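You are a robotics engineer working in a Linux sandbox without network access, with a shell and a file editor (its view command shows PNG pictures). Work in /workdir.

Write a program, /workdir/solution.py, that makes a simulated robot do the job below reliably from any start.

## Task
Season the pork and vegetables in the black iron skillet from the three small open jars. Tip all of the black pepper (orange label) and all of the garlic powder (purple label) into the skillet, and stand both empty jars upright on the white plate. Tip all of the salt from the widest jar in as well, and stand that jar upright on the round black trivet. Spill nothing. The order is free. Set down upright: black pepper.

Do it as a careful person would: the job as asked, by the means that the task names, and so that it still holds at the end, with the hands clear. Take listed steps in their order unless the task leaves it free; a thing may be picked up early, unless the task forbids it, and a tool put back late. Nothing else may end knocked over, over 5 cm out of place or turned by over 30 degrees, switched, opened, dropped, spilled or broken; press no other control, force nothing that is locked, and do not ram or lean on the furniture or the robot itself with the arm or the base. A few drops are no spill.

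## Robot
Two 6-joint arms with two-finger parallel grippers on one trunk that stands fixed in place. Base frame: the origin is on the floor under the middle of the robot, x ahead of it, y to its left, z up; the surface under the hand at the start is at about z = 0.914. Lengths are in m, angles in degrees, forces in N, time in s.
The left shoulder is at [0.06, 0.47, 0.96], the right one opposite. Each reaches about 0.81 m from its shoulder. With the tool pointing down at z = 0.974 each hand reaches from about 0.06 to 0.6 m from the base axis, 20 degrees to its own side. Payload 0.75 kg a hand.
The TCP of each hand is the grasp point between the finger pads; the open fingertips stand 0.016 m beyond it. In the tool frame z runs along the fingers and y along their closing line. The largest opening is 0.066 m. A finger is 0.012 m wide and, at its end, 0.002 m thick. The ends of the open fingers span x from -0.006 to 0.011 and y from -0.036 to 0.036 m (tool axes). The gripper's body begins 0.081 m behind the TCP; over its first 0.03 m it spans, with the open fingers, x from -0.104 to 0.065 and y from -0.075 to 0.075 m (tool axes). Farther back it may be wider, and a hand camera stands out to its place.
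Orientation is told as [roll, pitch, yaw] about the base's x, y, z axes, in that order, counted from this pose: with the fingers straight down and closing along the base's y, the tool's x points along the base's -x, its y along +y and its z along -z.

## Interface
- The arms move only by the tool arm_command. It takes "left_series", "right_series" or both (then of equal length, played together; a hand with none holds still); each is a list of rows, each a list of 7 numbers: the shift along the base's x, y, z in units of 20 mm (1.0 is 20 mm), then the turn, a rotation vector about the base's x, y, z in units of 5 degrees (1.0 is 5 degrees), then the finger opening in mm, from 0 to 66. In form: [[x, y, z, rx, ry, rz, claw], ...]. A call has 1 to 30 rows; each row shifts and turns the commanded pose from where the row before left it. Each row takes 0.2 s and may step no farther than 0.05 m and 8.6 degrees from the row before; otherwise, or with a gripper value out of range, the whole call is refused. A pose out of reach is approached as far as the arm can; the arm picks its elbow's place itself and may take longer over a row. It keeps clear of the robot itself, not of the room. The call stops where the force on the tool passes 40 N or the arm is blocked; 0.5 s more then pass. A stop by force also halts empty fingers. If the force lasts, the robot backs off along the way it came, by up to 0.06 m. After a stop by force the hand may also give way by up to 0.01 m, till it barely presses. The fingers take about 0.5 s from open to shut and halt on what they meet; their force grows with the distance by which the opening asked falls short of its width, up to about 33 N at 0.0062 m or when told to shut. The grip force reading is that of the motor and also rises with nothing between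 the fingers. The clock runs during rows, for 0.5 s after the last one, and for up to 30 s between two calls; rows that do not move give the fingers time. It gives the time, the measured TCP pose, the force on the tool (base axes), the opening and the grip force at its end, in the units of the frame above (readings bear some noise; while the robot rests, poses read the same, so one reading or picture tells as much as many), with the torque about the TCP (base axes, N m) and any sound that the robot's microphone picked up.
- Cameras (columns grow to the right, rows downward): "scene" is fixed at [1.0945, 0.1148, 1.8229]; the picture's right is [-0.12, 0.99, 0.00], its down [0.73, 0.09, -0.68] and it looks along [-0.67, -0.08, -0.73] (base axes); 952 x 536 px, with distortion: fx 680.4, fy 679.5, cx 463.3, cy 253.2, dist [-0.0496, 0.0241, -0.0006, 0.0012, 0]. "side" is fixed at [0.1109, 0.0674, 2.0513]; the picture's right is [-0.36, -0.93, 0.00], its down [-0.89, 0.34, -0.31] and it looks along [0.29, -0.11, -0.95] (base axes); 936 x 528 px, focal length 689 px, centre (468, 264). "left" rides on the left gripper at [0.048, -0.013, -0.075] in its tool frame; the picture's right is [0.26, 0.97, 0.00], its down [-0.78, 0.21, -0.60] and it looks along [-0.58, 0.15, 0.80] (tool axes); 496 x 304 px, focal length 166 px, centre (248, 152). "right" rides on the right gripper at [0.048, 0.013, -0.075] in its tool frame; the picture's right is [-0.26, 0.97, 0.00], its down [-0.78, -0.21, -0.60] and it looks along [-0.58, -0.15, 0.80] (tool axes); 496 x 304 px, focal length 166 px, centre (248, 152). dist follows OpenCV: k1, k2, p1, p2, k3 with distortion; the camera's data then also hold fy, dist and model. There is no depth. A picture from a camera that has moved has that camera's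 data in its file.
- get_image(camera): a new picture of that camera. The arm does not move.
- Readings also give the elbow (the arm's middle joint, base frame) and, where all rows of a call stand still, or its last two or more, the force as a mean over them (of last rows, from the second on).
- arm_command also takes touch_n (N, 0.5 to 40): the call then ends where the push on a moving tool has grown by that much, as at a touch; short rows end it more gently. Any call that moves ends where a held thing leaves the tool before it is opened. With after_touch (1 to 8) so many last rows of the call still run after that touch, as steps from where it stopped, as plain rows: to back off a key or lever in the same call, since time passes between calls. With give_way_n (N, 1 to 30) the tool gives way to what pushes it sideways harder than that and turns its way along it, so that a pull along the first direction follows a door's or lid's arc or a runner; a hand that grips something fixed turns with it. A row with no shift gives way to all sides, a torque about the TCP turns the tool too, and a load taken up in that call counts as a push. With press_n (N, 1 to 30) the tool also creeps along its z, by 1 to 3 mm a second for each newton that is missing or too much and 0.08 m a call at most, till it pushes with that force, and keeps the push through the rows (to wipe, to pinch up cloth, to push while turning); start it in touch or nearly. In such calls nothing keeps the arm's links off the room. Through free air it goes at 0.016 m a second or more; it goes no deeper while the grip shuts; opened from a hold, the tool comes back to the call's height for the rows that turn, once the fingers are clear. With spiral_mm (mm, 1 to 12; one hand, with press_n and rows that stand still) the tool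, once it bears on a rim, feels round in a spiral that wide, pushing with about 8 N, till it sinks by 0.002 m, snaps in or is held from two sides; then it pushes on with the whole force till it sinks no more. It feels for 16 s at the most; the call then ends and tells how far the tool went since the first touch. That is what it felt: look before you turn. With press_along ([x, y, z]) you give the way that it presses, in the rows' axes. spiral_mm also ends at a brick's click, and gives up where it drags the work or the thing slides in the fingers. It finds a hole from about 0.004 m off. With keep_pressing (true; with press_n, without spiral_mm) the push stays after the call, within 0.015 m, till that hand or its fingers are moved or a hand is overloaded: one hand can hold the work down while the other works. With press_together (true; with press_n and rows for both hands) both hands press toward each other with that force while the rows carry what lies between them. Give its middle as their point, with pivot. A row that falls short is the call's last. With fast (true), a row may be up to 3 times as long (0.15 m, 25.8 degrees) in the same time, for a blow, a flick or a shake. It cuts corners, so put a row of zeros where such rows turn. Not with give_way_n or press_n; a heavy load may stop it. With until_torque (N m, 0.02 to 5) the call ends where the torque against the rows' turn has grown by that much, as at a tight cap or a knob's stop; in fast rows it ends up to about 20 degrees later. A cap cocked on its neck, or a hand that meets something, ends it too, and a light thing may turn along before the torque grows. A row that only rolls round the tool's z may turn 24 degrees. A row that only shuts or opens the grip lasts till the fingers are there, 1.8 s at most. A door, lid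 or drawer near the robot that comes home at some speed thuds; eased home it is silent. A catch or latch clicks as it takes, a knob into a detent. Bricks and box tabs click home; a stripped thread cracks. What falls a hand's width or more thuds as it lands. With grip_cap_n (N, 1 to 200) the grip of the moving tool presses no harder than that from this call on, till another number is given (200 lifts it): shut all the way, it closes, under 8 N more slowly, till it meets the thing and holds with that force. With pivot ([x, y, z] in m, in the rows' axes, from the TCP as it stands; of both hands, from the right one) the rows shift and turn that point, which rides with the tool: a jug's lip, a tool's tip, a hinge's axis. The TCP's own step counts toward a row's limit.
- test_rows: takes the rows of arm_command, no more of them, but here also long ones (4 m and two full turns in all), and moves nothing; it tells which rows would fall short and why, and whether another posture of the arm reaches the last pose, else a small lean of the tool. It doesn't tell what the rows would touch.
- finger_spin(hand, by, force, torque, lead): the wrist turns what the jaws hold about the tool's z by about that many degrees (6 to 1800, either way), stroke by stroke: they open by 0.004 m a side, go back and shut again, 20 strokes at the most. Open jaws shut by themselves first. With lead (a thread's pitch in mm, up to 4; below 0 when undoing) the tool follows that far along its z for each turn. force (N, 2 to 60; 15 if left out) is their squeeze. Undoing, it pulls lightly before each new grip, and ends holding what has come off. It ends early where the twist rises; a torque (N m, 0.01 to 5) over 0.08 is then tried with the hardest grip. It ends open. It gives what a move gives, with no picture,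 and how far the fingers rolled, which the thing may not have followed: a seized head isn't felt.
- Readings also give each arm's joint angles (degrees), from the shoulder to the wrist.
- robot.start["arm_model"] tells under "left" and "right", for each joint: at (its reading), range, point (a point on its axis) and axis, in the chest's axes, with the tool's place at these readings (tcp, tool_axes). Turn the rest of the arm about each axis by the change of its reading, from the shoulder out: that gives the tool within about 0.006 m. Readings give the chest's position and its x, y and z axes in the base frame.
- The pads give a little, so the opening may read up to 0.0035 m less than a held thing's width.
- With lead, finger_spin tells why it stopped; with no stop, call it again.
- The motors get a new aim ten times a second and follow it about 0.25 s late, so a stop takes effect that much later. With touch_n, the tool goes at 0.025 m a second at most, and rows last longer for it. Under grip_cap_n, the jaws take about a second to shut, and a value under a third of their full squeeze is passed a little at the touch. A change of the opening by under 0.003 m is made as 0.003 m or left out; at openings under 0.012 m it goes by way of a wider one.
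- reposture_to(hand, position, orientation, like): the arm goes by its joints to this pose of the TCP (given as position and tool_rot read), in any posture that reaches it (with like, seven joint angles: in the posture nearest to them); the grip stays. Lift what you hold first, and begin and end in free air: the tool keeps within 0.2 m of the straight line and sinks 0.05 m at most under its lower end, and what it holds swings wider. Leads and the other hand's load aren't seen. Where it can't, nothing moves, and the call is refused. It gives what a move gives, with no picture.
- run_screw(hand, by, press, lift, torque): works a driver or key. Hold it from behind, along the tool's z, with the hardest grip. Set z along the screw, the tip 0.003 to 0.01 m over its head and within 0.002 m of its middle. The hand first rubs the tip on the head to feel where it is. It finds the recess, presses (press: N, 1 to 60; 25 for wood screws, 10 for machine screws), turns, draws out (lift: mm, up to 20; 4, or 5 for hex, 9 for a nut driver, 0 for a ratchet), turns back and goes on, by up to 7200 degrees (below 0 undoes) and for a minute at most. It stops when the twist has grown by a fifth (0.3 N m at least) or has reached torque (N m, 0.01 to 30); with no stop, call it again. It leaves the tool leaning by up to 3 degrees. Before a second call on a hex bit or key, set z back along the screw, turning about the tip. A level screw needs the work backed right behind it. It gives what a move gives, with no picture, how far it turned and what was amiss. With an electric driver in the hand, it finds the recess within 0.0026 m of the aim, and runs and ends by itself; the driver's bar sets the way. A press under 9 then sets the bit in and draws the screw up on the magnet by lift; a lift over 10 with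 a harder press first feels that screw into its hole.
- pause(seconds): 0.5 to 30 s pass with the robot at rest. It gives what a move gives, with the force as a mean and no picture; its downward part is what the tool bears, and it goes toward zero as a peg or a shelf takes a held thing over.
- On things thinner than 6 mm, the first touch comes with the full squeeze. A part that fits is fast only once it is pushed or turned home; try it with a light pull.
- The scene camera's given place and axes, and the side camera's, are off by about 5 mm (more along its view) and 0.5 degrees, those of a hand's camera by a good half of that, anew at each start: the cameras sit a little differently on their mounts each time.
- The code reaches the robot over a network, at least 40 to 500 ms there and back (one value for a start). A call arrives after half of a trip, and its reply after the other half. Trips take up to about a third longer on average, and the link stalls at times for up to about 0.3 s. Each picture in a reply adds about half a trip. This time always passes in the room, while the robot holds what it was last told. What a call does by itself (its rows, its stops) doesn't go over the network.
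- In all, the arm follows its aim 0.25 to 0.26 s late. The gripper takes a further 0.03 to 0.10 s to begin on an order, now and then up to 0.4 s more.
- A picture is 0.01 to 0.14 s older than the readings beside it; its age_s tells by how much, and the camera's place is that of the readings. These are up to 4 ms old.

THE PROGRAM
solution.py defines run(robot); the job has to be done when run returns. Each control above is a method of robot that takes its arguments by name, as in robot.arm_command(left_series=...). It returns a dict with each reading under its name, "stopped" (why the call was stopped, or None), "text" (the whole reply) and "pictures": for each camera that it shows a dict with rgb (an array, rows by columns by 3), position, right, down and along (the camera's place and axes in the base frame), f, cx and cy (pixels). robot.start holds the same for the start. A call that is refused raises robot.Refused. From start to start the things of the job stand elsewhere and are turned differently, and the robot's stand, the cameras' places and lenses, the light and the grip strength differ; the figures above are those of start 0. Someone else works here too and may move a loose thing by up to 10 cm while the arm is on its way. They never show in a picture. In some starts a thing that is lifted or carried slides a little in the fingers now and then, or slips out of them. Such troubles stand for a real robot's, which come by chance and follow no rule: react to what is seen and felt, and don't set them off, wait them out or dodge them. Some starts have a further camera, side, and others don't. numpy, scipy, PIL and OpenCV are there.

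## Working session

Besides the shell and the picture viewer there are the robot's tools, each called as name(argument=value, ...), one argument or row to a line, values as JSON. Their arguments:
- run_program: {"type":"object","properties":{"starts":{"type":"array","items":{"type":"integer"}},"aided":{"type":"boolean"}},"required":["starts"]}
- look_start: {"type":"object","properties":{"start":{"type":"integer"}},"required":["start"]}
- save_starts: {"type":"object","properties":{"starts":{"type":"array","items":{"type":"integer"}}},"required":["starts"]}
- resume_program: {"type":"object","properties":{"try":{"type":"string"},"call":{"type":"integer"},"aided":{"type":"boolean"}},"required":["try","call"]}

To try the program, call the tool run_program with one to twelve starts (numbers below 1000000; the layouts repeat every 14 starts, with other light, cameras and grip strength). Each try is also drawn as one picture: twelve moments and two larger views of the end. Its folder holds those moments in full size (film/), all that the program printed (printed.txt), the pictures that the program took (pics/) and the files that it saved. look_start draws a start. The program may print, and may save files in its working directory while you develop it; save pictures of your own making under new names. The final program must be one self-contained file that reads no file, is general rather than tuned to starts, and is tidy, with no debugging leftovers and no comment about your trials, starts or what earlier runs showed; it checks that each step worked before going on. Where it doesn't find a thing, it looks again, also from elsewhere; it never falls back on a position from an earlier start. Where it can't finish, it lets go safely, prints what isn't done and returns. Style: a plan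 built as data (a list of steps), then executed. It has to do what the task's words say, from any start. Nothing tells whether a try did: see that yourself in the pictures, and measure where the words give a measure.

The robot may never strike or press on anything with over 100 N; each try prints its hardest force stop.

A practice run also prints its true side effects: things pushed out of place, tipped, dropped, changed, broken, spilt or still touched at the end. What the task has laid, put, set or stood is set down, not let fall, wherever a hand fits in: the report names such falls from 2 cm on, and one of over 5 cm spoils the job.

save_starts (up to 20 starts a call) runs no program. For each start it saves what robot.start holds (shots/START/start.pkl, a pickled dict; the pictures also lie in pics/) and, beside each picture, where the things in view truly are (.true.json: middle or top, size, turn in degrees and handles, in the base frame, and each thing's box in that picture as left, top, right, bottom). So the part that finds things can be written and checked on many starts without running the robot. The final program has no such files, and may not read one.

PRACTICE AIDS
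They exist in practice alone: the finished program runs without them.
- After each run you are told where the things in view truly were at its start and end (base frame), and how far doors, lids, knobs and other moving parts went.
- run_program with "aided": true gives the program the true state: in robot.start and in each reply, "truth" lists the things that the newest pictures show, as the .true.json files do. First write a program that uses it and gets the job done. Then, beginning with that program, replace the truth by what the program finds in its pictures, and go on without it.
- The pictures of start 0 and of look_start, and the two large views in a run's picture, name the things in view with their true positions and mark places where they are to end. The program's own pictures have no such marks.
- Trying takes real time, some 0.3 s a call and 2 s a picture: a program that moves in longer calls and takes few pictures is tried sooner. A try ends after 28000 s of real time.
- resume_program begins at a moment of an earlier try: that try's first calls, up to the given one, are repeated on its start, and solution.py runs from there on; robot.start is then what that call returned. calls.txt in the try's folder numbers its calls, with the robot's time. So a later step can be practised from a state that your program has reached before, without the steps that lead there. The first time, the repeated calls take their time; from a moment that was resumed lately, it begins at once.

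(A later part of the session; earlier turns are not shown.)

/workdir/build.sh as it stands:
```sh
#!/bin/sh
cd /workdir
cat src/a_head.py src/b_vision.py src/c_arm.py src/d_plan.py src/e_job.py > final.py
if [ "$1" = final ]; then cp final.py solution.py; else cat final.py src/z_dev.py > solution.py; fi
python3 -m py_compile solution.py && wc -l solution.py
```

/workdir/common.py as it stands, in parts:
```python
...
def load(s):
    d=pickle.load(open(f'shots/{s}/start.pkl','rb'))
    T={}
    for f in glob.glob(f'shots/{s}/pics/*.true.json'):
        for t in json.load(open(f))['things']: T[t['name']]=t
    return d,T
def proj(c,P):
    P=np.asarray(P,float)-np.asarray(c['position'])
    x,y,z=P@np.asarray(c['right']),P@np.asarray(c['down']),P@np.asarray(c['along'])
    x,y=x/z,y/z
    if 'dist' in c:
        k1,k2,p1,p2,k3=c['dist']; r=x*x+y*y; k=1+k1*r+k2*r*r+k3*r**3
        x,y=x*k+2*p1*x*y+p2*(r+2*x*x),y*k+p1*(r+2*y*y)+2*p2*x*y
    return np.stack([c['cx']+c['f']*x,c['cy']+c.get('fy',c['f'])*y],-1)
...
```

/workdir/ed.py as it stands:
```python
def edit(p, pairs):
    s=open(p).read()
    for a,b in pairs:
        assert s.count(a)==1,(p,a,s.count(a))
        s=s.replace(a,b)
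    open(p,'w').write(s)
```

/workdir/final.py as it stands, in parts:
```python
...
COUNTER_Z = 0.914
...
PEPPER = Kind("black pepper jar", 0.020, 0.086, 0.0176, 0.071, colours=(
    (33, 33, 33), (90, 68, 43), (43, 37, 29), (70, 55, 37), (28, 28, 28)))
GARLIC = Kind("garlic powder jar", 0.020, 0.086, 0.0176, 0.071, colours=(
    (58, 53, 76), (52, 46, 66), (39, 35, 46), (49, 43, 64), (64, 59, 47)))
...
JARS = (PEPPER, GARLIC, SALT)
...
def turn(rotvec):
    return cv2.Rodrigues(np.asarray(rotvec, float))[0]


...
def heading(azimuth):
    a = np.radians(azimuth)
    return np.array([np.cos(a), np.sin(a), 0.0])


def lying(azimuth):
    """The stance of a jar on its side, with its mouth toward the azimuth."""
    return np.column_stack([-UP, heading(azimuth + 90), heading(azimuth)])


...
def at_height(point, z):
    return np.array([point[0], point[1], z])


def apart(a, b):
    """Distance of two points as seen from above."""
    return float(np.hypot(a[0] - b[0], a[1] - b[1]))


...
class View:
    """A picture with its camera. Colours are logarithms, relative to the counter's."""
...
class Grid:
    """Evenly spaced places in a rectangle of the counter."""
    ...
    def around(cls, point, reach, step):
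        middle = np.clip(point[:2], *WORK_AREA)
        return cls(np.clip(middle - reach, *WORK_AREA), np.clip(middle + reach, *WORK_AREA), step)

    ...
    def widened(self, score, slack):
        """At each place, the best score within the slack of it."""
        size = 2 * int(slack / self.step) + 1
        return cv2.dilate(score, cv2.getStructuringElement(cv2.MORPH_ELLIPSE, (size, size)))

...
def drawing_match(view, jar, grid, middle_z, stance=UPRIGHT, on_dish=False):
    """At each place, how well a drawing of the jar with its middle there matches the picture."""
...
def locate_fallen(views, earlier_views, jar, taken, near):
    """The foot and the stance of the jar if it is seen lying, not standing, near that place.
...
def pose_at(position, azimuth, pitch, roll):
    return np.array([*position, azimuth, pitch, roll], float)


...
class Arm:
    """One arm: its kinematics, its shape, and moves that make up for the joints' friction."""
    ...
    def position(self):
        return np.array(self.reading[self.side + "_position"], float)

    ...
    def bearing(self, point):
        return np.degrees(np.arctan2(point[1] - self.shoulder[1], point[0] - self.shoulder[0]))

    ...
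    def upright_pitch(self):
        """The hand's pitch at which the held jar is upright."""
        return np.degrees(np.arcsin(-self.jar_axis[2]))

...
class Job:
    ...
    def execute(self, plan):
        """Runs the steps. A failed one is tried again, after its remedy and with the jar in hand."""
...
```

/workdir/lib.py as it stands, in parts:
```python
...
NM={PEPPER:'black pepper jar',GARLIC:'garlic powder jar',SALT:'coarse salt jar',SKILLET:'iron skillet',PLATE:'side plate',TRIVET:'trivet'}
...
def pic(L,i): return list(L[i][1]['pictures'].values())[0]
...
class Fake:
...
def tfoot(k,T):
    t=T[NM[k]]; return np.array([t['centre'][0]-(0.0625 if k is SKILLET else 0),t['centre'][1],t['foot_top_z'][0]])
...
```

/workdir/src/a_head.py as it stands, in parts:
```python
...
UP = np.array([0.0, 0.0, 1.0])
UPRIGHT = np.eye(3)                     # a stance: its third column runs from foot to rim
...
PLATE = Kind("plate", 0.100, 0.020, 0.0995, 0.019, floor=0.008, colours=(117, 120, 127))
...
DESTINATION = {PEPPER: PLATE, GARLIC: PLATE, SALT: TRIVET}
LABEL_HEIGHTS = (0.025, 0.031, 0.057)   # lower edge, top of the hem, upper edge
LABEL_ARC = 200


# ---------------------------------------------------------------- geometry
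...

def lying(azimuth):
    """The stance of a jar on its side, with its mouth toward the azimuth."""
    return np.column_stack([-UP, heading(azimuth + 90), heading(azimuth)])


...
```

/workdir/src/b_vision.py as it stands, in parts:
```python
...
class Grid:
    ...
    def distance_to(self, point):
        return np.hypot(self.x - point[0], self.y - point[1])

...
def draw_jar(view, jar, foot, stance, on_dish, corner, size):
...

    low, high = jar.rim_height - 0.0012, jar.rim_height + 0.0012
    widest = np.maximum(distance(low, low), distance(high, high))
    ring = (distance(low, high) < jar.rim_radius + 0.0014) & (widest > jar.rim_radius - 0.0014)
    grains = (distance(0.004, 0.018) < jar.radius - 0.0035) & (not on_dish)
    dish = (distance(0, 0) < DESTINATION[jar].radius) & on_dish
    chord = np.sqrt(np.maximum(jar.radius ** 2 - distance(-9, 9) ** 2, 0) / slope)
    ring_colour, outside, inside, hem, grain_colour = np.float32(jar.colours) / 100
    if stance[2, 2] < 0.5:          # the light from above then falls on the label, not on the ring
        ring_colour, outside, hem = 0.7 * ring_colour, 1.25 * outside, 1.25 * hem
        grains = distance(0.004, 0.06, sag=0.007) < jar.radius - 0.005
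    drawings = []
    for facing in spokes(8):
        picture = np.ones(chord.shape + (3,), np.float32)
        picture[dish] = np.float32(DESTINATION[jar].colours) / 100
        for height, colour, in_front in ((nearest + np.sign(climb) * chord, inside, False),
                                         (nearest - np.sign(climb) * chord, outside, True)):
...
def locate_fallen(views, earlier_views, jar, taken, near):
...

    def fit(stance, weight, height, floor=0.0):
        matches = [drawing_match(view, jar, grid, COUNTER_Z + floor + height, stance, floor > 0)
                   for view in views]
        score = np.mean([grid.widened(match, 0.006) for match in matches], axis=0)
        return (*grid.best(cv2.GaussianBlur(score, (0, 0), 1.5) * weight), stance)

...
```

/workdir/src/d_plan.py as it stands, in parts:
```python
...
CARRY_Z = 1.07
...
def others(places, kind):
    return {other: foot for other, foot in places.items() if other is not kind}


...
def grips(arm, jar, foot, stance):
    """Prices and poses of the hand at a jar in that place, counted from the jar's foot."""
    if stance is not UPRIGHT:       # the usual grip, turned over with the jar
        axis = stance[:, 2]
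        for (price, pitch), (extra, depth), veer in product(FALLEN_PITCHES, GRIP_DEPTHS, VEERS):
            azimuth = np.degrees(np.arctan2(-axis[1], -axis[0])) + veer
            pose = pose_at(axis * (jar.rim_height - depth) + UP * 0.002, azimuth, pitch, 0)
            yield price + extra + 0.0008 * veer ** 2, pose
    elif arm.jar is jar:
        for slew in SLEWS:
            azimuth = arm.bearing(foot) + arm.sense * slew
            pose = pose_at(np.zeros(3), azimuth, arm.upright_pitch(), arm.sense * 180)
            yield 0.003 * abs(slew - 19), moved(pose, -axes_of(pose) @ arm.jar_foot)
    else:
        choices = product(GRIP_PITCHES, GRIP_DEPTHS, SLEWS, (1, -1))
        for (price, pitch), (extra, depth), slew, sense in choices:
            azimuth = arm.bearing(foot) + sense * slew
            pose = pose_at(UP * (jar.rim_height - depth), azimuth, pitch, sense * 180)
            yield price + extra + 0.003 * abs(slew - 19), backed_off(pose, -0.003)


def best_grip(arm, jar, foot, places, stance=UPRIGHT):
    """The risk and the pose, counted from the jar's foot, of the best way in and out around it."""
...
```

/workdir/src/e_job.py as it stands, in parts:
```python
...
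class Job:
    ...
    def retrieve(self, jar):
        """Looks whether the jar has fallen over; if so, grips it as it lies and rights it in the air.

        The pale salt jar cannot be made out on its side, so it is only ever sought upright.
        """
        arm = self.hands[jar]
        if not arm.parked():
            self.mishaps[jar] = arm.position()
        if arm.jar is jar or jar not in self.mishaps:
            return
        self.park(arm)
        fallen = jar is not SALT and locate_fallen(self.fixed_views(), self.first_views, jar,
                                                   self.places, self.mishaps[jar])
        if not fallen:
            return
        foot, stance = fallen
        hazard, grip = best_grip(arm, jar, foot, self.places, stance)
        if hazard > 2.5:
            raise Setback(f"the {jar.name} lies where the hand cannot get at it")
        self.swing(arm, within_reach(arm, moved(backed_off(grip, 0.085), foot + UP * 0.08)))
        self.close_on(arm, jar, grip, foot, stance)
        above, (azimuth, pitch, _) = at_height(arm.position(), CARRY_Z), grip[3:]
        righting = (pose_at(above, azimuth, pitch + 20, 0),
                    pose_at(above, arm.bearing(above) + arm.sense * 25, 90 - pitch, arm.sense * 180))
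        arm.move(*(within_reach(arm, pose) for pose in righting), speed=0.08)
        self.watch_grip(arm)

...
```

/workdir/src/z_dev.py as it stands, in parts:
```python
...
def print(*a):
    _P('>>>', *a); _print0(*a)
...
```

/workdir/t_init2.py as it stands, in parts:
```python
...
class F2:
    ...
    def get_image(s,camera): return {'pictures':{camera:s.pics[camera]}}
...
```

```bash
cd /workdir; cat mont.py; python3 - <<'EOF'
import cv2,glob,json,numpy as np
from common import proj
r='runs/039_start410/pics/'
def crop(n,p=[0.58,0.23,0.93],h=70,sc=3):
    im=cv2.imread(r+n+'.png'); c=json.load(open(r+n+'.json'))
    u,v=proj(c,p).astype(int); im=cv2.copyMakeBorder(im,h,h,h,h,0)
    o=cv2.resize(im[v:v+2*h,u:u+2*h],None,fx=sc,fy=sc,interpolation=cv2.INTER_CUBIC); cv2.putText(o,n,(4,16),0,0.6,(0,0,255),2); return o
last=sorted(glob.glob(r+'*_side.png'))[-1].split('/')[-1][:-4]; last2=sorted(glob.glob(r+'*_scene.png'))[-1].split('/')[-1][:-4]
top=np.hstack([crop('046_scene'),crop('047_side'),crop(last2),crop(last)])
L=[cv2.resize(cv2.imread(r+n+'.png'),(560,343)) for n in('036_left','051_left','095_left')]
cv2.imwrite('m.png',np.vstack([top,np.hstack(L)]))
EOF
ls runs/039_start410/pics | grep left.png | tr '\n' ' '
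```

```text
import pickle,numpy as np,cv2,sys
def mont(ims,cols,path,scale=1.0):
    ims=[cv2.resize(i,None,fx=scale,fy=scale,interpolation=cv2.INTER_AREA if scale<1 else cv2.INTER_CUBIC) if scale!=1 else i for i in ims]
    h=max(i.shape[0] for i in ims); w=max(i.shape[1] for i in ims)
    rows=(len(ims)+cols-1)//cols
    M=np.zeros((rows*h,cols*w,3),np.uint8)
    for k,i in enumerate(ims): M[k//cols*h:k//cols*h+i.shape[0],k%cols*w:k%cols*w+i.shape[1]]=i
    cv2.imwrite(path,M[...,::-1])
if __name__=='__main__':
    for n,ss in enumerate([range(1,7),range(7,13),range(13,19)]):
        mont([pickle.load(open(f'shots/{s}/start.pkl','rb'))['pictures']['scene']['rgb'] for s in ss],2,f'v/m{n}.png')
000_left.png 019_left.png 022_left.png 024_left.png 027_left.png 030_left.png 036_left.png 051_left.png 063_left.png 066_left.png 068_left.png 071_left.png 095_left.png 105_left.png 107_left.png 110_left.png 112_left.png 134_left.png 143_left.png 146_left.png 148_left.png 150_left.png 170_left.png 180_left.png 182_left.png 185_left.png 187_left.png 208_left.png 210_left.png 213_left.png 216_left.png 221_left.png 227_left.png 238_left.png 243_left.png 244_left.png 245_left.png 257_left.png 269_left.png 278_left.png 280_left.png 282_left.png 284_left.png 308_left.png 310_left.png 312_left.png 314_left.png 337_left.png 339_left.png 341_left.png 343_left.png 366_left.png 368_left.png 370_left.png 372_left.png 
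```

View /workdir/m.png

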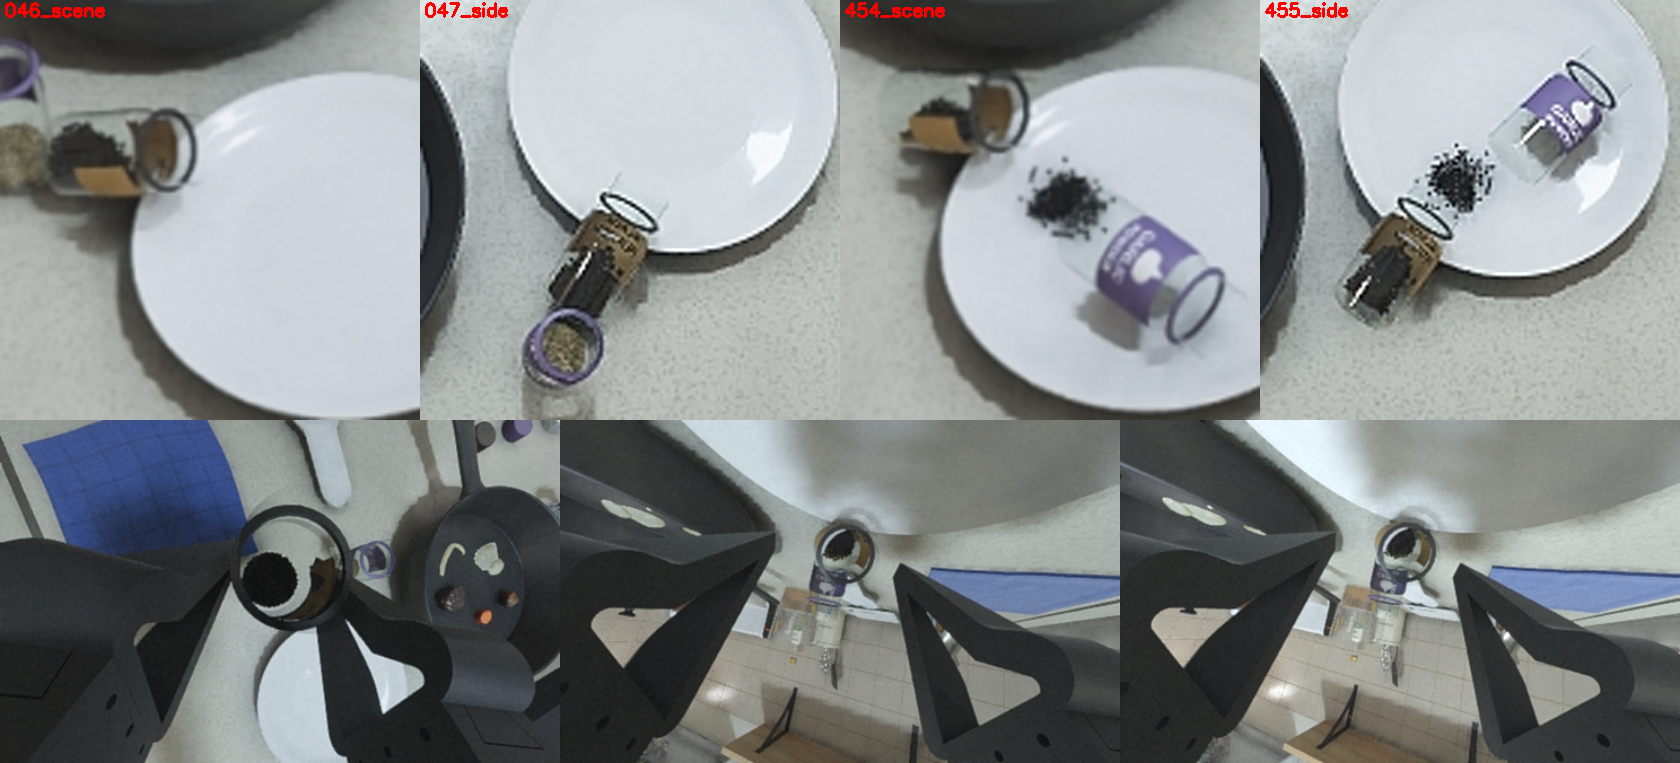

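```bash
cd /workdir; cat t_309.py | head -30; cat > solution.py <<'EOF'
def run(robot):
    for c in ('scene', 'left'):
        r = robot.get_image(camera=c)
        for t in r.get('truth', []):
            if t['name'] in ('garlic powder jar', 'side plate', 'black pepper jar'): print(c, {k: v for k, v in t.items() if k != 'box'})
    print([r.get('left' + k) for k in ('_position', '_tool_rot', '_width')])
EOF
```

```text
from lib import *
def armview(run,n,side,width,jar=None,depth=0.036):
    p=json.load(open(f'runs/{run}/pics/{n}_{side}.json')); p['rgb']=cv2.imread(f'runs/{run}/pics/{n}_{side}.png')[...,::-1]
    s=1 if side=='left' else -1
    M=np.array([[0.26*s,0.97,0],[-0.78,0.21*s,-0.60],[-0.58,0.15*s,0.80]]); u,_,vt=np.linalg.svd(M); M=u@vt
    R=np.array([p['right'],p['down'],p['along']]).T@M
    pos=np.array(p['position'])-R@[0.048,-0.013*s,-0.075]
    d,T=load(0); f=Fake(d); a=Arm(f,side); f.rep={'pictures':{side:p}}
    a.reading={side+'_position':pos,side+'_tool_rot':Rotation.from_matrix(R*[-1,1,-1]).as_euler('xyz',degrees=True),side+'_width':width}
    if jar: a.jar=jar; a.jar_axis=R.T@UP; a.jar_foot=-depth*a.jar_axis
    return a
if __name__=='__main__':
    true=np.array([0.547,0.311,COUNTER_Z]); ims=[]
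    a=armview('033_start309','056','left',0.0364,GARLIC,0.045); v=a.look(past_jar=True); print(a.pose())
    foot=locate([v],PLATE,COUNTER_Z,{},true,enough=0.3); print('locate',(foot-true)*1000)
    rim,s=fit_rim(v,PLATE,foot+UP*PLATE.rim_height,(0.01,0.01,0.016)); mid=rim-UP*PLATE.rim_height; print('fit',(mid-true)*1000,s)
    def pict(v,fs):
        im=cv2.resize((v.rgb*(0.6+0.4*v.free[...,None])).astype(np.uint8)[...,::-1].copy(),None,fx=1.8,fy=1.8)
        for f_,c in fs:
            for q in (v.project(f_+UP*PLATE.rim_height+spokes(90)*PLATE.rim_radius)+0.5)*1.8: cv2.circle(im,tuple(int(x) for x in q),1,c,-1)
        return im
    ims.append(pict(v,[(true,(0,255,0)),(mid,(0,0,255))]))
    a=armview('033_start309','062','left',0.0364,GARLIC,0.045); v=a.look(past_jar=True); print(a.pose())
    rim,s=fit_rim(v,PLATE,mid+UP*PLATE.rim_height,(0.016,0.016,0.016)); m2=rim-UP*PLATE.rim_height; print('sight',(m2-true)*1000,s)
    ims.append(pict(v,[(true,(0,255,0)),(m2,(0,0,255))]))
    cv2.imwrite('v/a.png',np.hstack(ims))
```

resume_program(
  try="039_start410",
  call=39,
  aided=true,
)

```text
start 410: the program ran to its end; ended at 83 s after 2 calls; force stops 0; side effects: pepper jar tipped; pepper jar was dropped, not set down; picture: runs/040_start410/film.png
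truly, at the start (base frame, m): coarse salt jar middle [0.608, -0.2, 0.954], turned 32.0 degrees; iron skillet middle [0.623, 0.0, 0.945], turned 0.0 degrees; trivet middle [0.546, -0.358, 0.923], turned -171.0 degrees; garlic powder jar middle [0.653, 0.185, 0.957], turned 59.0 degrees; side plate middle [0.505, 0.26, 0.924], turned -90.0 degrees; black pepper jar middle [0.661, 0.302, 0.957], turned -105.0 degrees; oven mode dial middle [0.367, -0.63, 0.812], turned to 0.0 degrees (shut 0.0, open 270.0); rice glass middle [0.54, -0.75, 0.96], turned -90.0 degrees
truly, at the end (base frame, m): coarse salt jar middle [0.608, -0.2, 0.954], turned 32.0 degrees; iron skillet middle [0.623, 0.0, 0.945], turned 0.0 degrees; trivet middle [0.546, -0.358, 0.923], turned -171.0 degrees; garlic powder jar middle [0.66, 0.18, 0.957], turned 60.0 degrees; side plate middle [0.505, 0.26, 0.924], turned -90.0 degrees; black pepper jar middle [0.603, 0.21, 0.95], turned -128.0 degrees; oven mode dial middle [0.367, -0.63, 0.812], turned to 0.0 degrees (shut 0.0, open 270.0); rice glass middle [0.54, -0.75, 0.96], turned -90.0 degrees
truly, parts that move: oven mode dial turns from 0 (shut) to 270 (open) degrees: 0 at the start, 0 to 0 on the way, 0 at the end
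scene {'name': 'garlic powder jar', 'centre': [0.66, 0.18, 0.957], 'size': [0.04, 0.04, 0.086], 'yaw': 60.0, 'tilt': 0, 'foot_top_z': [0.914, 1.0]}
scene {'name': 'side plate', 'centre': [0.505, 0.26, 0.924], 'size': [0.2, 0.197, 0.02], 'yaw': -90.0, 'tilt': 0, 'foot_top_z': [0.914, 0.934]}
scene {'name': 'black pepper jar', 'centre': [0.603, 0.21, 0.95], 'size': [0.04, 0.04, 0.086], 'yaw': -128.0, 'tilt': 61, 'foot_top_z': [0.91, 0.991]}
left {'name': 'garlic powder jar', 'centre': [0.66, 0.18, 0.957], 'size': [0.04, 0.04, 0.086], 'yaw': 60.0, 'tilt': 0, 'foot_top_z': [0.914, 1.0]}
left {'name': 'side plate', 'centre': [0.505, 0.26, 0.924], 'size': [0.2, 0.197, 0.02], 'yaw': -90.0, 'tilt': 0, 'foot_top_z': [0.914, 0.934]}
left {'name': 'black pepper jar', 'centre': [0.603, 0.21, 0.95], 'size': [0.04, 0.04, 0.086], 'yaw': -128.0, 'tilt': 61, 'foot_top_z': [0.91, 0.991]}
[None, None, None]
```

save_starts(
  starts=[410],
)

```text
shots/410: start.pkl, pics/000_scene.true.json, pics/000_right.true.json, pics/000_left.true.json, pics/000_side.true.json
```

```bash
cd /workdir; ./build.sh final; cat lib.py | head -40; ls t_*.py | tr '\n' ' '; grep -l locate_fallen t_*.py; grep -l "retrieve/fixed_views" runs/*/out.txt | tr '\n' ' '
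```

```text
1303 solution.py
from common import *
import os,sys,time
exec(open('final.py').read())
NM={PEPPER:'black pepper jar',GARLIC:'garlic powder jar',SALT:'coarse salt jar',SKILLET:'iron skillet',PLATE:'side plate',TRIVET:'trivet'}
DISHES=(SKILLET,PLATE,TRIVET)
def LOG(d): return pickle.load(open(glob.glob(f'runs/{d}/log.pkl')[0],'rb'))
def pic(L,i): return list(L[i][1]['pictures'].values())[0]
def gray(a,k=100,o=128): return np.repeat(np.clip(a*k+o,0,255).astype(np.uint8)[...,None],3,2)
class Fake:
    def __init__(s,start): s.start=start
    def get_image(s,camera): return s.rep
def tfoot(k,T):
    t=T[NM[k]]; return np.array([t['centre'][0]-(0.0625 if k is SKILLET else 0),t['centre'][1],t['foot_top_z'][0]])
def replay(pats,tags):
    """yields run, index, tag, arm, truth, reply for hand pictures with such tags"""
    for d in sorted(sum([glob.glob(f'runs/{a}*') for a in pats],[])):
        L=pickle.load(open(d+'/log.pkl','rb')); f=Fake(L[0][1]); A={h:Arm(f,h) for h in('left','right')}; T={}; last=L[0][1]
        for i,(t,r) in enumerate(L):
            for x in r.get('truth',[]): T[x['name']]=x
            if 'left_position' in r: last=r
            elif t.endswith('look'):
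                h=list(r['pictures'])[0]; a=A[h]; a.reading=last; f.rep=r
                if t in tags: yield d[5:].replace('_start','_'),i,t,a,T,r
                elif t=='take/confirm/sight/look': a.look()
def near_jar(a,T): return min(JARS,key=lambda k:np.linalg.norm(tfoot(k,T)+UP*0.04-a.position()-0.04*a.axes()[:,2]))
t_309.py t_az.py t_bend.py t_chk.py t_col.py t_dish.py t_dish2.py t_emp.py t_ev.py t_ev2.py t_f11.py t_fall.py t_fall2.py t_fall3.py t_fall4.py t_fall5.py t_fall6.py t_fall7.py t_fing.py t_fing2.py t_fit.py t_hov.py t_hz.py t_hz2.py t_init.py t_init2.py t_map.py t_marg.py t_moved.py t_occ.py t_on.py t_park.py t_ring.py t_salt.py t_sd.py t_sk.py t_slide.py t_tilt0.py t_tilt1.py t_tilt2.py t_tilt3.py t_tilt4.py t_tip.py t_um.py t_v.py t_wg.py t_fall3.py
t_fall4.py
t_fall5.py
t_fall7.py
t_marg.py
runs/012_start0/out.txt runs/012_start11/out.txt runs/012_start12/out.txt runs/012_start2/out.txt runs/014_start142/out.txt runs/015_start12/out.txt runs/015_start13/out.txt runs/015_start2/out.txt runs/015_start5/out.txt runs/016_start0/out.txt runs/016_start13/out.txt runs/016_start7/out.txt runs/017_start1/out.txt runs/017_start11/out.txt runs/017_start4/out.txt runs/018_start8/out.txt runs/019_start0/out.txt runs/019_start11/out.txt runs/019_start12/out.txt runs/019_start7/out.txt runs/020_start11/out.txt runs/021_start11/out.txt runs/022_start11/out.txt runs/030_start208/out.txt runs/031_start208/out.txt runs/032_start12/out.txt runs/038_start309/out.txt 
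```

```bash
cd /workdir; cat t_fall7.py | head -30; cat > t_cases.py <<'EOF'
from lib import *
cases=[]
for f in sorted(glob.glob('runs/*/out.txt')):
    if 'retrieve/fixed_views' not in open(f).read(): continue
    d=f[:-8]
    try: L=pickle.load(open(d+'/log.pkl','rb'))
    except Exception: continue
    T={}; seen=set(); first=[r for t,r in L if 'align_cameras' in t][:2] or [{'pictures':{n:L[0][1]['pictures'][n]}} for n in ('scene','side')]
    for i,(t,r) in enumerate(L):
        for x in r.get('truth',[]) or []: T[x['name']]=x
        if t=='retrieve/fixed_views' and 'side' in r['pictures'] and T:
            for k in (PEPPER,GARLIC):
                x=T.get(NM[k])
                if x and x.get('tilt',0)>20 and (k.name,tuple(np.round(x['centre'],2))) not in seen:
                    seen.add((k.name,tuple(np.round(x['centre'],2))))
                    cases.append(dict(run=d[5:],jar=k.name,true=x,pics=[pic(L,i-1),pic(L,i)],first=[list(r['pictures'].values())[0] for r in first],T=dict(T)))
                    print(d,i,k.name,x['centre'],x['tilt'])
def P(n,r='runs/039_start410/pics/'):
    p=json.load(open(r+n+'.json')); p['rgb']=cv2.imread(r+n+'.png')[...,::-1].copy(); return p
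d,T=load(410); T=dict(T); T[NM[GARLIC]]={**T[NM[GARLIC]],'centre':[0.66,0.18,0.957]}
cases.append(dict(run='410',jar=PEPPER.name,true={'centre':[0.603,0.21,0.95],'tilt':61},pics=[P('046_scene'),P('047_side')],first=[P('009_scene'),P('010_side')],T=T))
cases.append(dict(run='410b',jar=GARLIC.name,true={'centre':[0.524,0.286,0.94],'tilt':90},pics=[P('454_scene'),P('455_side')],first=[P('009_scene'),P('010_side')],T=T))
pickle.dump(cases,open('cases.pkl','wb'))
EOF
python3 t_cases.py
```

```text
from lib import *
import lib
src=open('final.py').read(); a=src.index('def locate_fallen'); b=src.index('def fit_rim')
exec(src[a:b].replace("    if evidence < max(0.34, standing + 0.05):","    global E; E=(evidence,standing,novelty[grid.distance_to(C0)<0.006].mean())\n    if 0:"))
K={k.name:k for k in JARS}
def places(T): return {k:at_height(tfoot(k,T),COUNTER_Z) for k in NM}
if sys.argv[1]=='pos':
    C=pickle.load(open('fall.pkl','rb'))
    for n,c in enumerate(C):
        if n<20 and n not in (2,4,5,9,10,14,15,16,17,19): continue
        jar=K[c['jar']]; C0=c['centre']
        foot,st=locate_fallen([View(p) for p in c['pics'].values()],[View(p) for p in c['first'].values()],jar,places(c['T']),c['centre']+[0.03,-0.03,0])
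        print(n,jar.name[:5],'ev %.2f stand %.2f nov %.2f'%E,'err %.0f'%(1000*apart(foot+st[:,2]*jar.height/2,C0)),'az %.0f'%np.degrees(np.arctan2(st[1,2],st[0,2])),flush=True)
else:
    for d in sorted(glob.glob('runs/01[789]*')):
        L=pickle.load(open(d+'/log.pkl','rb')); T={}; lastpos={}
        for i,(t,r) in enumerate(L):
            for x in r.get('truth',[]): T[x['name']]=x
            if 'left_position' in r and 'park' not in t and i and not t.startswith('retrieve'): pos=r
            if t=='retrieve/fixed_views' and 'scene' in r['pictures']:
                names=['scene']+(['side'] if 'side' in L[i+1][1].get('pictures',{}) else [])
                V=[View(L[i+j][1]['pictures'][n]) for j,n in enumerate(names)]; V0=[View(L[0][1]['pictures'][n]) for n in names]
                for jar in (PEPPER,GARLIC):
                    x=T[NM[jar]]; C0=np.array(x['centre'])
                    if x.get('tilt',0)>30 or apart(C0,pos['left_position'])>0.2 or (jar,tuple(x['centre'])) in lastpos: continue
                    lastpos[jar,tuple(x['centre'])]=1
                    locate_fallen(V,V0,jar,places(T),pos['left_position'])
                    print(d[5:],i,jar.name[:5],len(V),'dist %.2f z %.3f'%(apart(C0,pos['left_position']),C0[2]),'ev %.2f stand %.2f nov %.2f'%E,flush=True)
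runs/012_start0 39 black pepper jar [0.528, 0.298, 0.934] 91
runs/012_start0 71 black pepper jar [0.541, 0.345, 0.934] 90
runs/012_start0 135 garlic powder jar [0.481, 0.187, 0.933] 91
runs/012_start0 164 garlic powder jar [0.468, 0.209, 0.933] 91
runs/012_start11 44 black pepper jar [0.56, 0.311, 0.933] 91
runs/012_start11 77 black pepper jar [0.582, 0.295, 0.934] 90
runs/012_start11 150 garlic powder jar [0.564, 0.152, 0.933] 91
runs/012_start11 176 garlic powder jar [0.579, 0.157, 0.933] 91
runs/012_start12 39 black pepper jar [0.568, 0.419, 0.933] 91
runs/012_start12 70 black pepper jar [0.535, 0.44, 0.934] 90
runs/012_start12 142 garlic powder jar [0.578, 0.283, 0.933] 91
runs/012_start12 165 garlic powder jar [0.569, 0.267, 0.934] 90
runs/012_start2 38 black pepper jar [0.611, 0.409, 0.933] 91
runs/012_start2 69 black pepper jar [0.602, 0.482, 0.933] 91
runs/012_start2 137 garlic powder jar [0.642, 0.283, 0.934] 90
runs/012_start2 167 garlic powder jar [0.647, 0.293, 0.934] 90
runs/015_start12 22 garlic powder jar [0.536, 0.215, 0.934] 90
runs/015_start12 51 garlic powder jar [0.544, 0.234, 0.934] 90
runs/015_start12 181 black pepper jar [0.54, 0.425, 0.934] 90
runs/015_start13 20 garlic powder jar [0.485, 0.282, 0.934] 90
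runs/015_start13 73 black pepper jar [0.457, 0.424, 0.934] 90
runs/015_start2 88 black pepper jar [0.583, 0.481, 0.934] 90
runs/015_start5 20 black pepper jar [0.561, 0.395, 0.934] 90
runs/019_start11 108 garlic powder jar [0.567, 0.184, 0.934] 90Traceback (most recent call last):
  File "/workdir/t_cases.py", line 8, in <module>
    T={}; seen=set(); first=[r for t,r in L if 'align_cameras' in t][:2] or [{'pictures':{n:L[0][1]['pictures'][n]}} for n in ('scene','side')]
                                                                                            ~~~~~~~~~~~~~~~~~~~^^^
KeyError: 'scene'
```

```bash
cd /workdir; python3 - <<'EOF'
from lib import *
C=pickle.load(open('fall.pkl','rb'))
for n,c in enumerate(C): print(n,c['jar'][:5],c['centre'],c['T'][c['jar']].get('tilt'),list(c['pics']),end=' | ')
def P(n,r='runs/039_start410/pics/'):
    p=json.load(open(r+n+'.json')); p['rgb']=cv2.imread(r+n+'.png')[...,::-1].copy(); return p
d,T=load(410); T=dict(T); T[NM[GARLIC]]={**T[NM[GARLIC]],'centre':[0.66,0.18,0.957]}
first={'scene':P('009_scene'),'side':P('010_side')}
C.append(dict(jar=PEPPER.name,centre=np.array([0.603,0.21,0.95]),pics={'scene':P('046_scene'),'side':P('047_side')},first=first,T={**T,PEPPER.name:{**T[PEPPER.name],'tilt':61}}))
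C.append(dict(jar=PEPPER.name,centre=np.array([0.605,0.183,0.95]),pics={'scene':P('454_scene'),'side':P('455_side')},first=first,T={**T,PEPPER.name:{**T[PEPPER.name],'tilt':61},GARLIC.name:{**T[GARLIC.name],'centre':[0.524,0.286,0.94]}}))
pickle.dump(C,open('fall2.pkl','wb')); print(len(C))
EOF
```

```text
0 black [0.528 0.298 0.934] 91 ['scene', 'side'] | 1 black [0.541 0.345 0.934] 90 ['scene', 'side'] | 2 garli [0.481 0.187 0.933] 91 ['scene', 'side'] | 3 garli [0.468 0.209 0.933] 91 ['scene', 'side'] | Traceback (most recent call last):
  File "<stdin>", line 3, in <module>
KeyError: 'salt jar'
```

```bash
cd /workdir; python3 - <<'EOF'
from lib import *
K={k.name:k for k in JARS}
C=[c for c in pickle.load(open('fall.pkl','rb')) if c['jar']!='salt jar']
def P(n,r='runs/039_start410/pics/'):
    p=json.load(open(r+n+'.json')); p['rgb']=cv2.imread(r+n+'.png')[...,::-1].copy(); return p
d,T=load(410); T=dict(T); T[NM[GARLIC]]={**T[NM[GARLIC]],'centre':[0.66,0.18,0.957]}
first={'scene':P('009_scene'),'side':P('010_side')}
C.append(dict(jar=PEPPER.name,centre=np.array([0.603,0.21,0.95]),pics={'scene':P('046_scene'),'side':P('047_side')},first=first,T={**T,PEPPER.name:{**T[PEPPER.name],'tilt':61}}))
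C.append(dict(jar=PEPPER.name,centre=np.array([0.605,0.183,0.95]),pics={'scene':P('454_scene'),'side':P('455_side')},first=first,T={**T,PEPPER.name:{**T[PEPPER.name],'tilt':61},GARLIC.name:{**T[GARLIC.name],'centre':[0.524,0.286,0.94]}}))
for n,c in enumerate(C): print(n,c['jar'][:5],c['centre'][2],c['T'][c['jar']].get('tilt'),len(c['pics']),end=' | ')
pickle.dump(C,open('fall2.pkl','wb')); print(len(C))
EOF
cat > t_lean.py <<'EOF'
from lib import *
K={k.name:k for k in JARS}
def places(T): return {k:at_height(tfoot(k,T),COUNTER_Z) for k in NM}
def lying2(az,rise):
    return turn(-heading(az+90)*np.radians(rise))@lying(az)
C=pickle.load(open('fall2.pkl','rb'))
for n in map(int,sys.argv[1:]):
    c=C[n]; jar=K[c['jar']]; C0=c['centre']
    for names in (['scene','side'],['scene']):
        V=[View(c['pics'][k]) for k in names if k in c['pics']]; V0=[View(c['first'][k]) for k in names if k in c['pics']]
        r=locate_fallen(V,V0,jar,places(c['T']),C0+[0.03,-0.03,0]) 
        if r is None: print(n,names,'none'); continue
        foot,st=r; az=np.degrees(np.arctan2(st[1,2],st[0,2])); mid=foot+st[:,2]*jar.height/2
        grid=Grid.around(mid,0.04,0.002); out=[]
        for rise in (0,10,20,30,40):
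            e=np.radians(rise); z=COUNTER_Z+jar.radius*np.cos(e)+jar.height/2*np.sin(e)
            best=max(((*grid.best(cv2.GaussianBlur(np.mean([grid.widened(drawing_match(v,jar,grid,z,lying2(a,rise)),0.006) for v in V],axis=0),(0,0),1.5))[::-1],a) for a in az+np.arange(-20,21,10)),key=lambda x:x[0])
            out.append('%d: %.2f e%.0f a%.0f'%(rise,best[0],1000*apart(best[1],C0),best[2]))
        print(n,jar.name[:5],len(V),'tilt',c['T'][c['jar']].get('tilt'),'|',' | '.join(out),flush=True)
EOF
```

```text
0 black 0.934 91 2 | 1 black 0.934 90 2 | 2 garli 0.933 91 2 | 3 garli 0.933 91 2 | 4 black 0.933 91 2 | 5 black 0.934 90 2 | 6 garli 0.933 91 2 | 7 garli 0.933 91 2 | 8 black 0.933 91 2 | 9 black 0.934 90 2 | 10 garli 0.933 91 2 | 11 garli 0.934 90 2 | 12 black 0.933 91 2 | 13 black 0.933 91 2 | 14 garli 0.934 90 2 | 15 garli 0.934 90 2 | 16 garli 0.934 90 2 | 17 garli 0.934 90 2 | 18 black 0.934 90 2 | 19 garli 0.934 90 2 | 20 black 0.934 90 2 | 21 black 0.934 90 2 | 22 black 0.934 90 2 | 23 black 0.934 90 1 | 24 garli 0.934 90 2 | 25 black 0.95 61 2 | 26 black 0.95 61 2 | 27
```

```bash
cd /workdir; (timeout 560 python3 t_lean.py 25 0 2 4 6 8 14 > l1.txt 2>&1 &  timeout 560 python3 t_lean.py 26 1 10 16 18 20 24 > l2.txt 2>&1; wait); cat l1.txt l2.txt
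```

```text
25 black 2 tilt 61 | 0: 0.36 e20 a160 | 10: 0.39 e18 a160 | 20: 0.44 e16 a150 | 30: 0.45 e8 a150 | 40: 0.44 e8 a150
25 black 1 tilt 61 | 0: 0.46 e24 a160 | 10: 0.50 e21 a150 | 20: 0.58 e17 a150 | 30: 0.58 e15 a140 | 40: 0.55 e16 a140
0 black 2 tilt 91 | 0: 0.40 e4 a-180 | 10: 0.42 e4 a-170 | 20: 0.41 e6 a-170 | 30: 0.35 e3 a-170 | 40: 0.36 e2 a-170
0 black 1 tilt 91 | 0: 0.45 e46 a70 | 10: 0.43 e41 a60 | 20: 0.39 e35 a50 | 30: 0.34 e57 a50 | 40: 0.32 e37 a60
2 garli 2 tilt 91 | 0: 0.47 e6 a100 | 10: 0.44 e6 a100 | 20: 0.42 e8 a110 | 30: 0.39 e3 a120 | 40: 0.41 e4 a120
2 garli 1 tilt 91 | 0: 0.48 e16 a110 | 10: 0.44 e3 a90 | 20: 0.44 e7 a90 | 30: 0.43 e11 a90 | 40: 0.43 e14 a80
4 black 2 tilt 91 | 0: 0.54 e7 a120 | 10: 0.48 e8 a120 | 20: 0.47 e10 a110 | 30: 0.44 e12 a110 | 40: 0.42 e10 a120
4 black 1 tilt 91 | 0: 0.63 e4 a120 | 10: 0.53 e6 a120 | 20: 0.49 e9 a110 | 30: 0.44 e11 a100 | 40: 0.40 e12 a110
6 garli 2 tilt 91 | 0: 0.48 e7 a150 | 10: 0.43 e8 a150 | 20: 0.41 e10 a150 | 30: 0.34 e11 a150 | 40: 0.34 e11 a150
6 garli 1 tilt 91 | 0: 0.52 e4 a150 | 10: 0.42 e9 a150 | 20: 0.41 e14 a140 | 30: 0.36 e17 a130 | 40: 0.37 e18 a130
8 black 2 tilt 91 | 0: 0.55 e4 a150 | 10: 0.53 e3 a160 | 20: 0.51 e4 a160 | 30: 0.46 e10 a170 | 40: 0.45 e14 a170
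8 black 1 tilt 91 | 0: 0.58 e4 a150 | 10: 0.60 e4 a160 | 20: 0.55 e8 a160 | 30: 0.50 e16 a170 | 40: 0.50 e10 a150
14 garli 2 tilt 90 | 0: 0.47 e6 a130 | 10: 0.43 e10 a130 | 20: 0.40 e14 a110 | 30: 0.42 e8 a140 | 40: 0.39 e16 a130
14 garli 1 tilt 90 | 0: 0.50 e3 a130 | 10: 0.42 e14 a130 | 20: 0.42 e26 a150 | 30: 0.44 e32 a150 | 40: 0.49 e36 a150
26 black 2 tilt 61 | 0: 0.43 e87 a120 | 10: 0.43 e86 a120 | 20: 0.39 e82 a110 | 30: 0.40 e81 a120 | 40: 0.41 e82 a100
26 black 1 tilt 61 | 0: 0.43 e83 a120 | 10: 0.45 e87 a120 | 20: 0.40 e83 a100 | 30: 0.42 e81 a100 | 40: 0.48 e85 a100
1 black 2 tilt 90 | 0: 0.42 e8 a140 | 10: 0.42 e4 a140 | 20: 0.42 e3 a140 | 30: 0.40 e4 a150 | 40: 0.40 e7 a150
1 black 1 tilt 90 | 0: 0.56 e16 a130 | 10: 0.53 e12 a130 | 20: 0.47 e11 a130 | 30: 0.41 e16 a140 | 40: 0.42 e16 a140
10 garli 2 tilt 91 | 0: 0.54 e6 a160 | 10: 0.48 e4 a160 | 20: 0.43 e7 a170 | 30: 0.37 e11 a170 | 40: 0.39 e10 a170
10 garli 1 tilt 91 | 0: 0.59 e8 a160 | 10: 0.51 e3 a150 | 20: 0.45 e10 a180 | 30: 0.40 e23 a180 | 40: 0.42 e17 a160
16 garli 2 tilt 90 | 0: 0.50 e4 a180 | 10: 0.45 e4 a180 | 20: 0.37 e7 a190 | 30: 0.36 e6 a190 | 40: 0.41 e3 a170
16 garli 1 tilt 90 | 0: 0.47 e4 a180 | 10: 0.44 e6 a180 | 20: 0.40 e14 a160 | 30: 0.40 e10 a170 | 40: 0.45 e6 a170
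18 black 2 tilt 90 | 0: 0.61 e3 a150 | 10: 0.58 e2 a150 | 20: 0.53 e11 a170 | 30: 0.50 e12 a170 | 40: 0.46 e10 a160
18 black 1 tilt 90 | 0: 0.62 e4 a150 | 10: 0.59 e9 a170 | 20: 0.58 e13 a170 | 30: 0.51 e16 a170 | 40: 0.51 e8 a140
20 black 2 tilt 90 | 0: 0.55 e6 a150 | 10: 0.52 e8 a150 | 20: 0.48 e8 a150 | 30: 0.44 e2 a140 | 40: 0.37 e14 a170
20 black 1 tilt 90 | 0: 0.59 e4 a150 | 10: 0.54 e3 a150 | 20: 0.56 e3 a150 | 30: 0.53 e6 a140 | 40: 0.43 e10 a170
24 garli 2 tilt 90 | 0: 0.35 e7 a130 | 10: 0.34 e9 a140 | 20: 0.35 e13 a130 | 30: 0.34 e12 a130 | 40: 0.31 e12 a140
24 garli 1 tilt 90 | 0: 0.34 e26 a50 | 10: 0.35 e26 a50 | 20: 0.39 e24 a50 | 30: 0.39 e23 a50 | 40: 0.38 e24 a50
```

```bash
cd /workdir; cp -r src src_bak_1640; python3 - <<'EOF'
from ed import edit
edit('src/a_head.py',[('''def lying(azimuth):
    """The stance of a jar on its side, with its mouth toward the azimuth."""
    return np.column_stack([-UP, heading(azimuth + 90), heading(azimuth)])
''','''def lying(azimuth, rise=0):
    """The stance of a jar on its side, with its mouth toward the azimuth and raised by an angle."""
    level = np.column_stack([-UP, heading(azimuth + 90), heading(azimuth)])
    return turn(heading(azimuth - 90) * np.radians(rise)) @ level
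'''),
('''LABEL_ARC = 200
''','''LABEL_ARC = 200
PROPPED_RISE = 28                       # of a fallen jar that leans on the plate's rim
''')])
s=open('src/b_vision.py').read()
a=s.index('    def fit(stance, weight, height, floor=0.0):'); b=s.index('def fit_rim')
s=s[:a]+'''    def fit(stance, weight, floor=0.0):
        z = COUNTER_Z + floor + np.abs(stance[2]) @ (jar.radius, 0, jar.height / 2)
        matches = [drawing_match(view, jar, grid, z, stance, floor > 0) for view in views]
        score = np.mean([grid.widened(match, 0.006) for match in matches], axis=0)
        middle, evidence = grid.best(cv2.GaussianBlur(score, (0, 0), 1.5) * weight)
        return evidence, at_height(middle, z) - stance[:, 2] * jar.height / 2, stance

    fits = [fit(lying(azimuth), room * novelty) for azimuth in range(0, 360, 10)]
    if PLATE in taken:
        likeliest = 10 * np.argmax([found[0] for found in fits])
        by_rim = np.abs(grid.distance_to(taken[PLATE]) - PLATE.radius - 0.015) < 0.025
        fits += [fit(lying(likeliest + veer, PROPPED_RISE), 0.92 * room * novelty * by_rim)
                 for veer in range(-20, 21, 10)]
    evidence, foot, stance = max(fits, key=lambda found: found[0])
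    standing = max(fit(UPRIGHT, room, floor)[0] for floor in (0.0, DESTINATION[jar].floor))
    return (foot, stance) if evidence >= max(0.3, 0.82 * standing) else None


'''+s[b:]
s=s.replace("    if stance[2, 2] < 0.5:          # the light","    if stance[2, 2] < 0.6:          # the light")
open('src/b_vision.py','w').write(s)
edit('src/d_plan.py',[('''        axis = stance[:, 2]
        for (price''','''        axis, rise = stance[:, 2], np.degrees(np.arcsin(stance[2, 2]))
        for (price'''),
("UP * 0.002, azimuth, pitch, 0)","UP * 0.002, azimuth, pitch + rise, 0)")])
edit('src/e_job.py',[('''        above, (azimuth, pitch, _) = at_height(arm.position(), CARRY_Z), grip[3:]
        righting = (pose_at(above, azimuth, pitch + 20, 0),
                    pose_at(above, arm.bearing(above) + arm.sense * 25, 90 - pitch, arm.sense * 180))
''','''        above, upright = at_height(arm.position(), CARRY_Z), arm.upright_pitch()
        righting = (pose_at(above, grip[3], 110 - upright, 0),
                    pose_at(above, arm.bearing(above) + arm.sense * 25, upright, arm.sense * 180))
''')])
EOF
./build.sh final; cat > t_lean2.py <<'EOF'
from lib import *
K={k.name:k for k in JARS}
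def places(T): return {k:at_height(tfoot(k,T),COUNTER_Z) for k in NM}
C=pickle.load(open('fall2.pkl','rb')); d,_=load(410); arm=Arm(Fake(d),'left')
for n in map(int,sys.argv[1:]):
    c=C[n]; jar=K[c['jar']]; C0=c['centre']; pl=others(places(c['T']),jar)
    for names in (['scene','side'],['scene'])[:2 if n==25 else 1]:
        V=[View(c['pics'][k]) for k in names if k in c['pics']]; V0=[View(c['first'][k]) for k in names if k in c['pics']]
        r=locate_fallen(V,V0,jar,pl,C0+[0.03,-0.03,0]) 
        if r is None: print(n,names,'none'); continue
        foot,st=r; az=np.degrees(np.arctan2(st[1,2],st[0,2])); mid=foot+st[:,2]*jar.height/2
        h,g=best_grip(arm,jar,foot,pl,st)
        print(n,jar.name[:5],len(V),'tilt',c['T'][c['jar']].get('tilt'),'dplate %.3f'%apart(C0,pl[PLATE]),'rise %.0f az %.0f err %.0f'%(np.degrees(np.arcsin(st[2,2])),az,1000*apart(mid,C0)),'hz %.2f'%h,g[3:].round(),flush=True)
EOF
(timeout 570 python3 t_lean2.py 25 0 2 4 6 8 10 12 14 16 18 20 22 > l1.txt 2>&1 &  timeout 570 python3 t_lean2.py 1 3 5 7 9 11 13 15 17 19 21 23 24 > l2.txt 2>&1; wait); cat l1.txt l2.txt
```

```text
1308 solution.py
25 black 2 tilt 61 dplate 0.110 rise 28 az 150 err 9 hz 0.76 [-30.  74.   0.]
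25 black 1 tilt 61 dplate 0.110 rise 28 az 140 err 15 hz 1.05 [-29.  74.   0.]
0 black 2 tilt 91 dplate 0.145 rise 0 az -170 err 4 hz 1.27 [10. 50.  0.]
2 garli 2 tilt 91 dplate 0.178 rise 0 az 100 err 6 hz 1.56 [-91.  50.   0.]
4 black 2 tilt 91 dplate 0.152 rise 0 az 120 err 7 hz 0.87 [-71.  46.   0.]
6 garli 2 tilt 91 dplate 0.161 rise 0 az 150 err 9 hz 1.27 [-30.  50.   0.]
8 black 2 tilt 91 dplate 0.164 rise 0 az 150 err 4 hz 0.77 [-30.  46.   0.]
10 garli 2 tilt 91 dplate 0.158 rise 0 az 160 err 4 hz 1.37 [-9. 50.  0.]
12 black 2 tilt 91 dplate 0.172 rise 0 az -140 err 4 hz 1.29 [40. 50.  0.]
14 garli 2 tilt 90 dplate 0.146 rise 0 az 130 err 6 hz 1.20 [-50.  46.   0.]
16 garli 2 tilt 90 dplate 0.160 rise 0 az 180 err 4 hz 3.44 [-22.  50.   0.]
18 black 2 tilt 90 dplate 0.145 rise 0 az 150 err 3 hz 1.35 [-30.  46.   0.]
20 black 2 tilt 90 dplate 0.190 rise 0 az 150 err 6 hz 0.52 [-30.  46.   0.]
22 black 2 tilt 90 dplate 0.201 rise 0 az 140 err 6 hz 0.52 [-40.  46.   0.]
1 black 2 tilt 90 dplate 0.152 rise 0 az 130 err 10 hz 1.28 [-50.  46.   0.]
3 garli 2 tilt 91 dplate 0.152 rise 0 az 120 err 6 hz 1.33 [-60.  50.   0.]
5 black 2 tilt 90 dplate 0.165 rise 0 az 170 err 7 hz 1.01 [-32.  46.   0.]
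7 garli 2 tilt 91 dplate 0.172 rise 0 az 150 err 9 hz 1.31 [-30.  50.   0.]
9 black 2 tilt 90 dplate 0.151 rise 0 az 150 err 6 hz 0.98 [-30.  46.   0.]
11 garli 2 tilt 90 dplate 0.156 rise 0 az -150 err 4 hz 1.24 [30. 46.  0.]
13 black 2 tilt 91 dplate 0.230 rise 0 az 150 err 7 hz 0.52 [-30.  46.   0.]
15 garli 2 tilt 90 dplate 0.154 rise 0 az 140 err 6 hz 1.11 [-40.  50.   0.]
17 garli 2 tilt 90 dplate 0.153 rise 0 az 170 err 6 hz 3.11 [-10.  50.   0.]
19 garli 2 tilt 90 dplate 0.135 rise 0 az 110 err 2 hz 3.26 [-81.  50.   0.]
21 black 2 tilt 90 dplate 0.222 rise 0 az 150 err 4 hz 0.52 [-30.  46.   0.]
23 black 1 tilt 90 dplate 0.172 rise 0 az 130 err 6 hz 0.78 [-50.  46.   0.]
24 garli 2 tilt 90 dplate 0.150 rise 0 az 130 err 7 hz 1.54 [-72.  46.   0.]
```

```bash
cd /workdir; cat > body.txt <<'EOF'
job.places.pop(PEPPER); job.origins[PEPPER] = np.array([0.661, 0.302, COUNTER_Z])
job.execute([(s, PEPPER) for s in ("retrieve", "take", "tip", "stand")] + [(s, GARLIC) for s in ("take", "tip", "stand", "withdraw")])
EOF
python3 mk_res.py 410 body.txt; cat final.py src/z_dev.py src/x_res3.py > solution.py; python3 -m py_compile solution.py
```

```text
PEPPER [0.661, 0.302, 0.957] -105.0
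GARLIC [0.653, 0.185, 0.957] 59.0
SALT [0.608, -0.2, 0.954] 32.0
SKILLET [0.623, 0.0, 0.945] 0.0
PLATE [0.505, 0.26, 0.924] -90.0
TRIVET [0.546, -0.358, 0.923] -171.0
```

resume_program(
  try="039_start410",
  call=35,
  aided=true,
)

```text
start 410: the program ran to its end; ended at 369 s after 130 calls; force stops 0; side effects: none; picture: runs/042_start410/film.png
truly, at the start (base frame, m): coarse salt jar middle [0.608, -0.2, 0.954], turned 32.0 degrees; iron skillet middle [0.623, 0.0, 0.945], turned 0.0 degrees; trivet middle [0.546, -0.358, 0.923], turned -171.0 degrees; garlic powder jar middle [0.653, 0.185, 0.957], turned 59.0 degrees; side plate middle [0.505, 0.26, 0.924], turned -90.0 degrees; black pepper jar middle [0.661, 0.302, 0.957], turned -105.0 degrees; oven mode dial middle [0.367, -0.63, 0.812], turned to 0.0 degrees (shut 0.0, open 270.0); rice glass middle [0.54, -0.75, 0.96], turned -90.0 degrees
truly, at the end (base frame, m): coarse salt jar middle [0.608, -0.2, 0.954], turned 32.0 degrees; iron skillet middle [0.623, 0.0, 0.945], turned 0.0 degrees; trivet middle [0.546, -0.358, 0.923], turned -171.0 degrees; garlic powder jar middle [0.494, 0.284, 0.963], turned 42.0 degrees; side plate middle [0.505, 0.26, 0.924], turned -90.0 degrees; black pepper jar middle [0.51, 0.223, 0.963], turned 35.0 degrees; oven mode dial middle [0.367, -0.63, 0.812], turned to 0.0 degrees (shut 0.0, open 270.0); rice glass middle [0.54, -0.75, 0.96], turned -90.0 degrees
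truly, parts that move: oven mode dial turns from 0 (shut) to 270 (open) degrees: 0 at the start, 0 to 0 on the way, 0 at the end; top drawer slides from 0 (shut) to 475 (open) mm: 0 at the start, 0 to 0 on the way, 0 at the end
Not done: the salt jar is not emptied; the salt jar does not stand on the trivet
```

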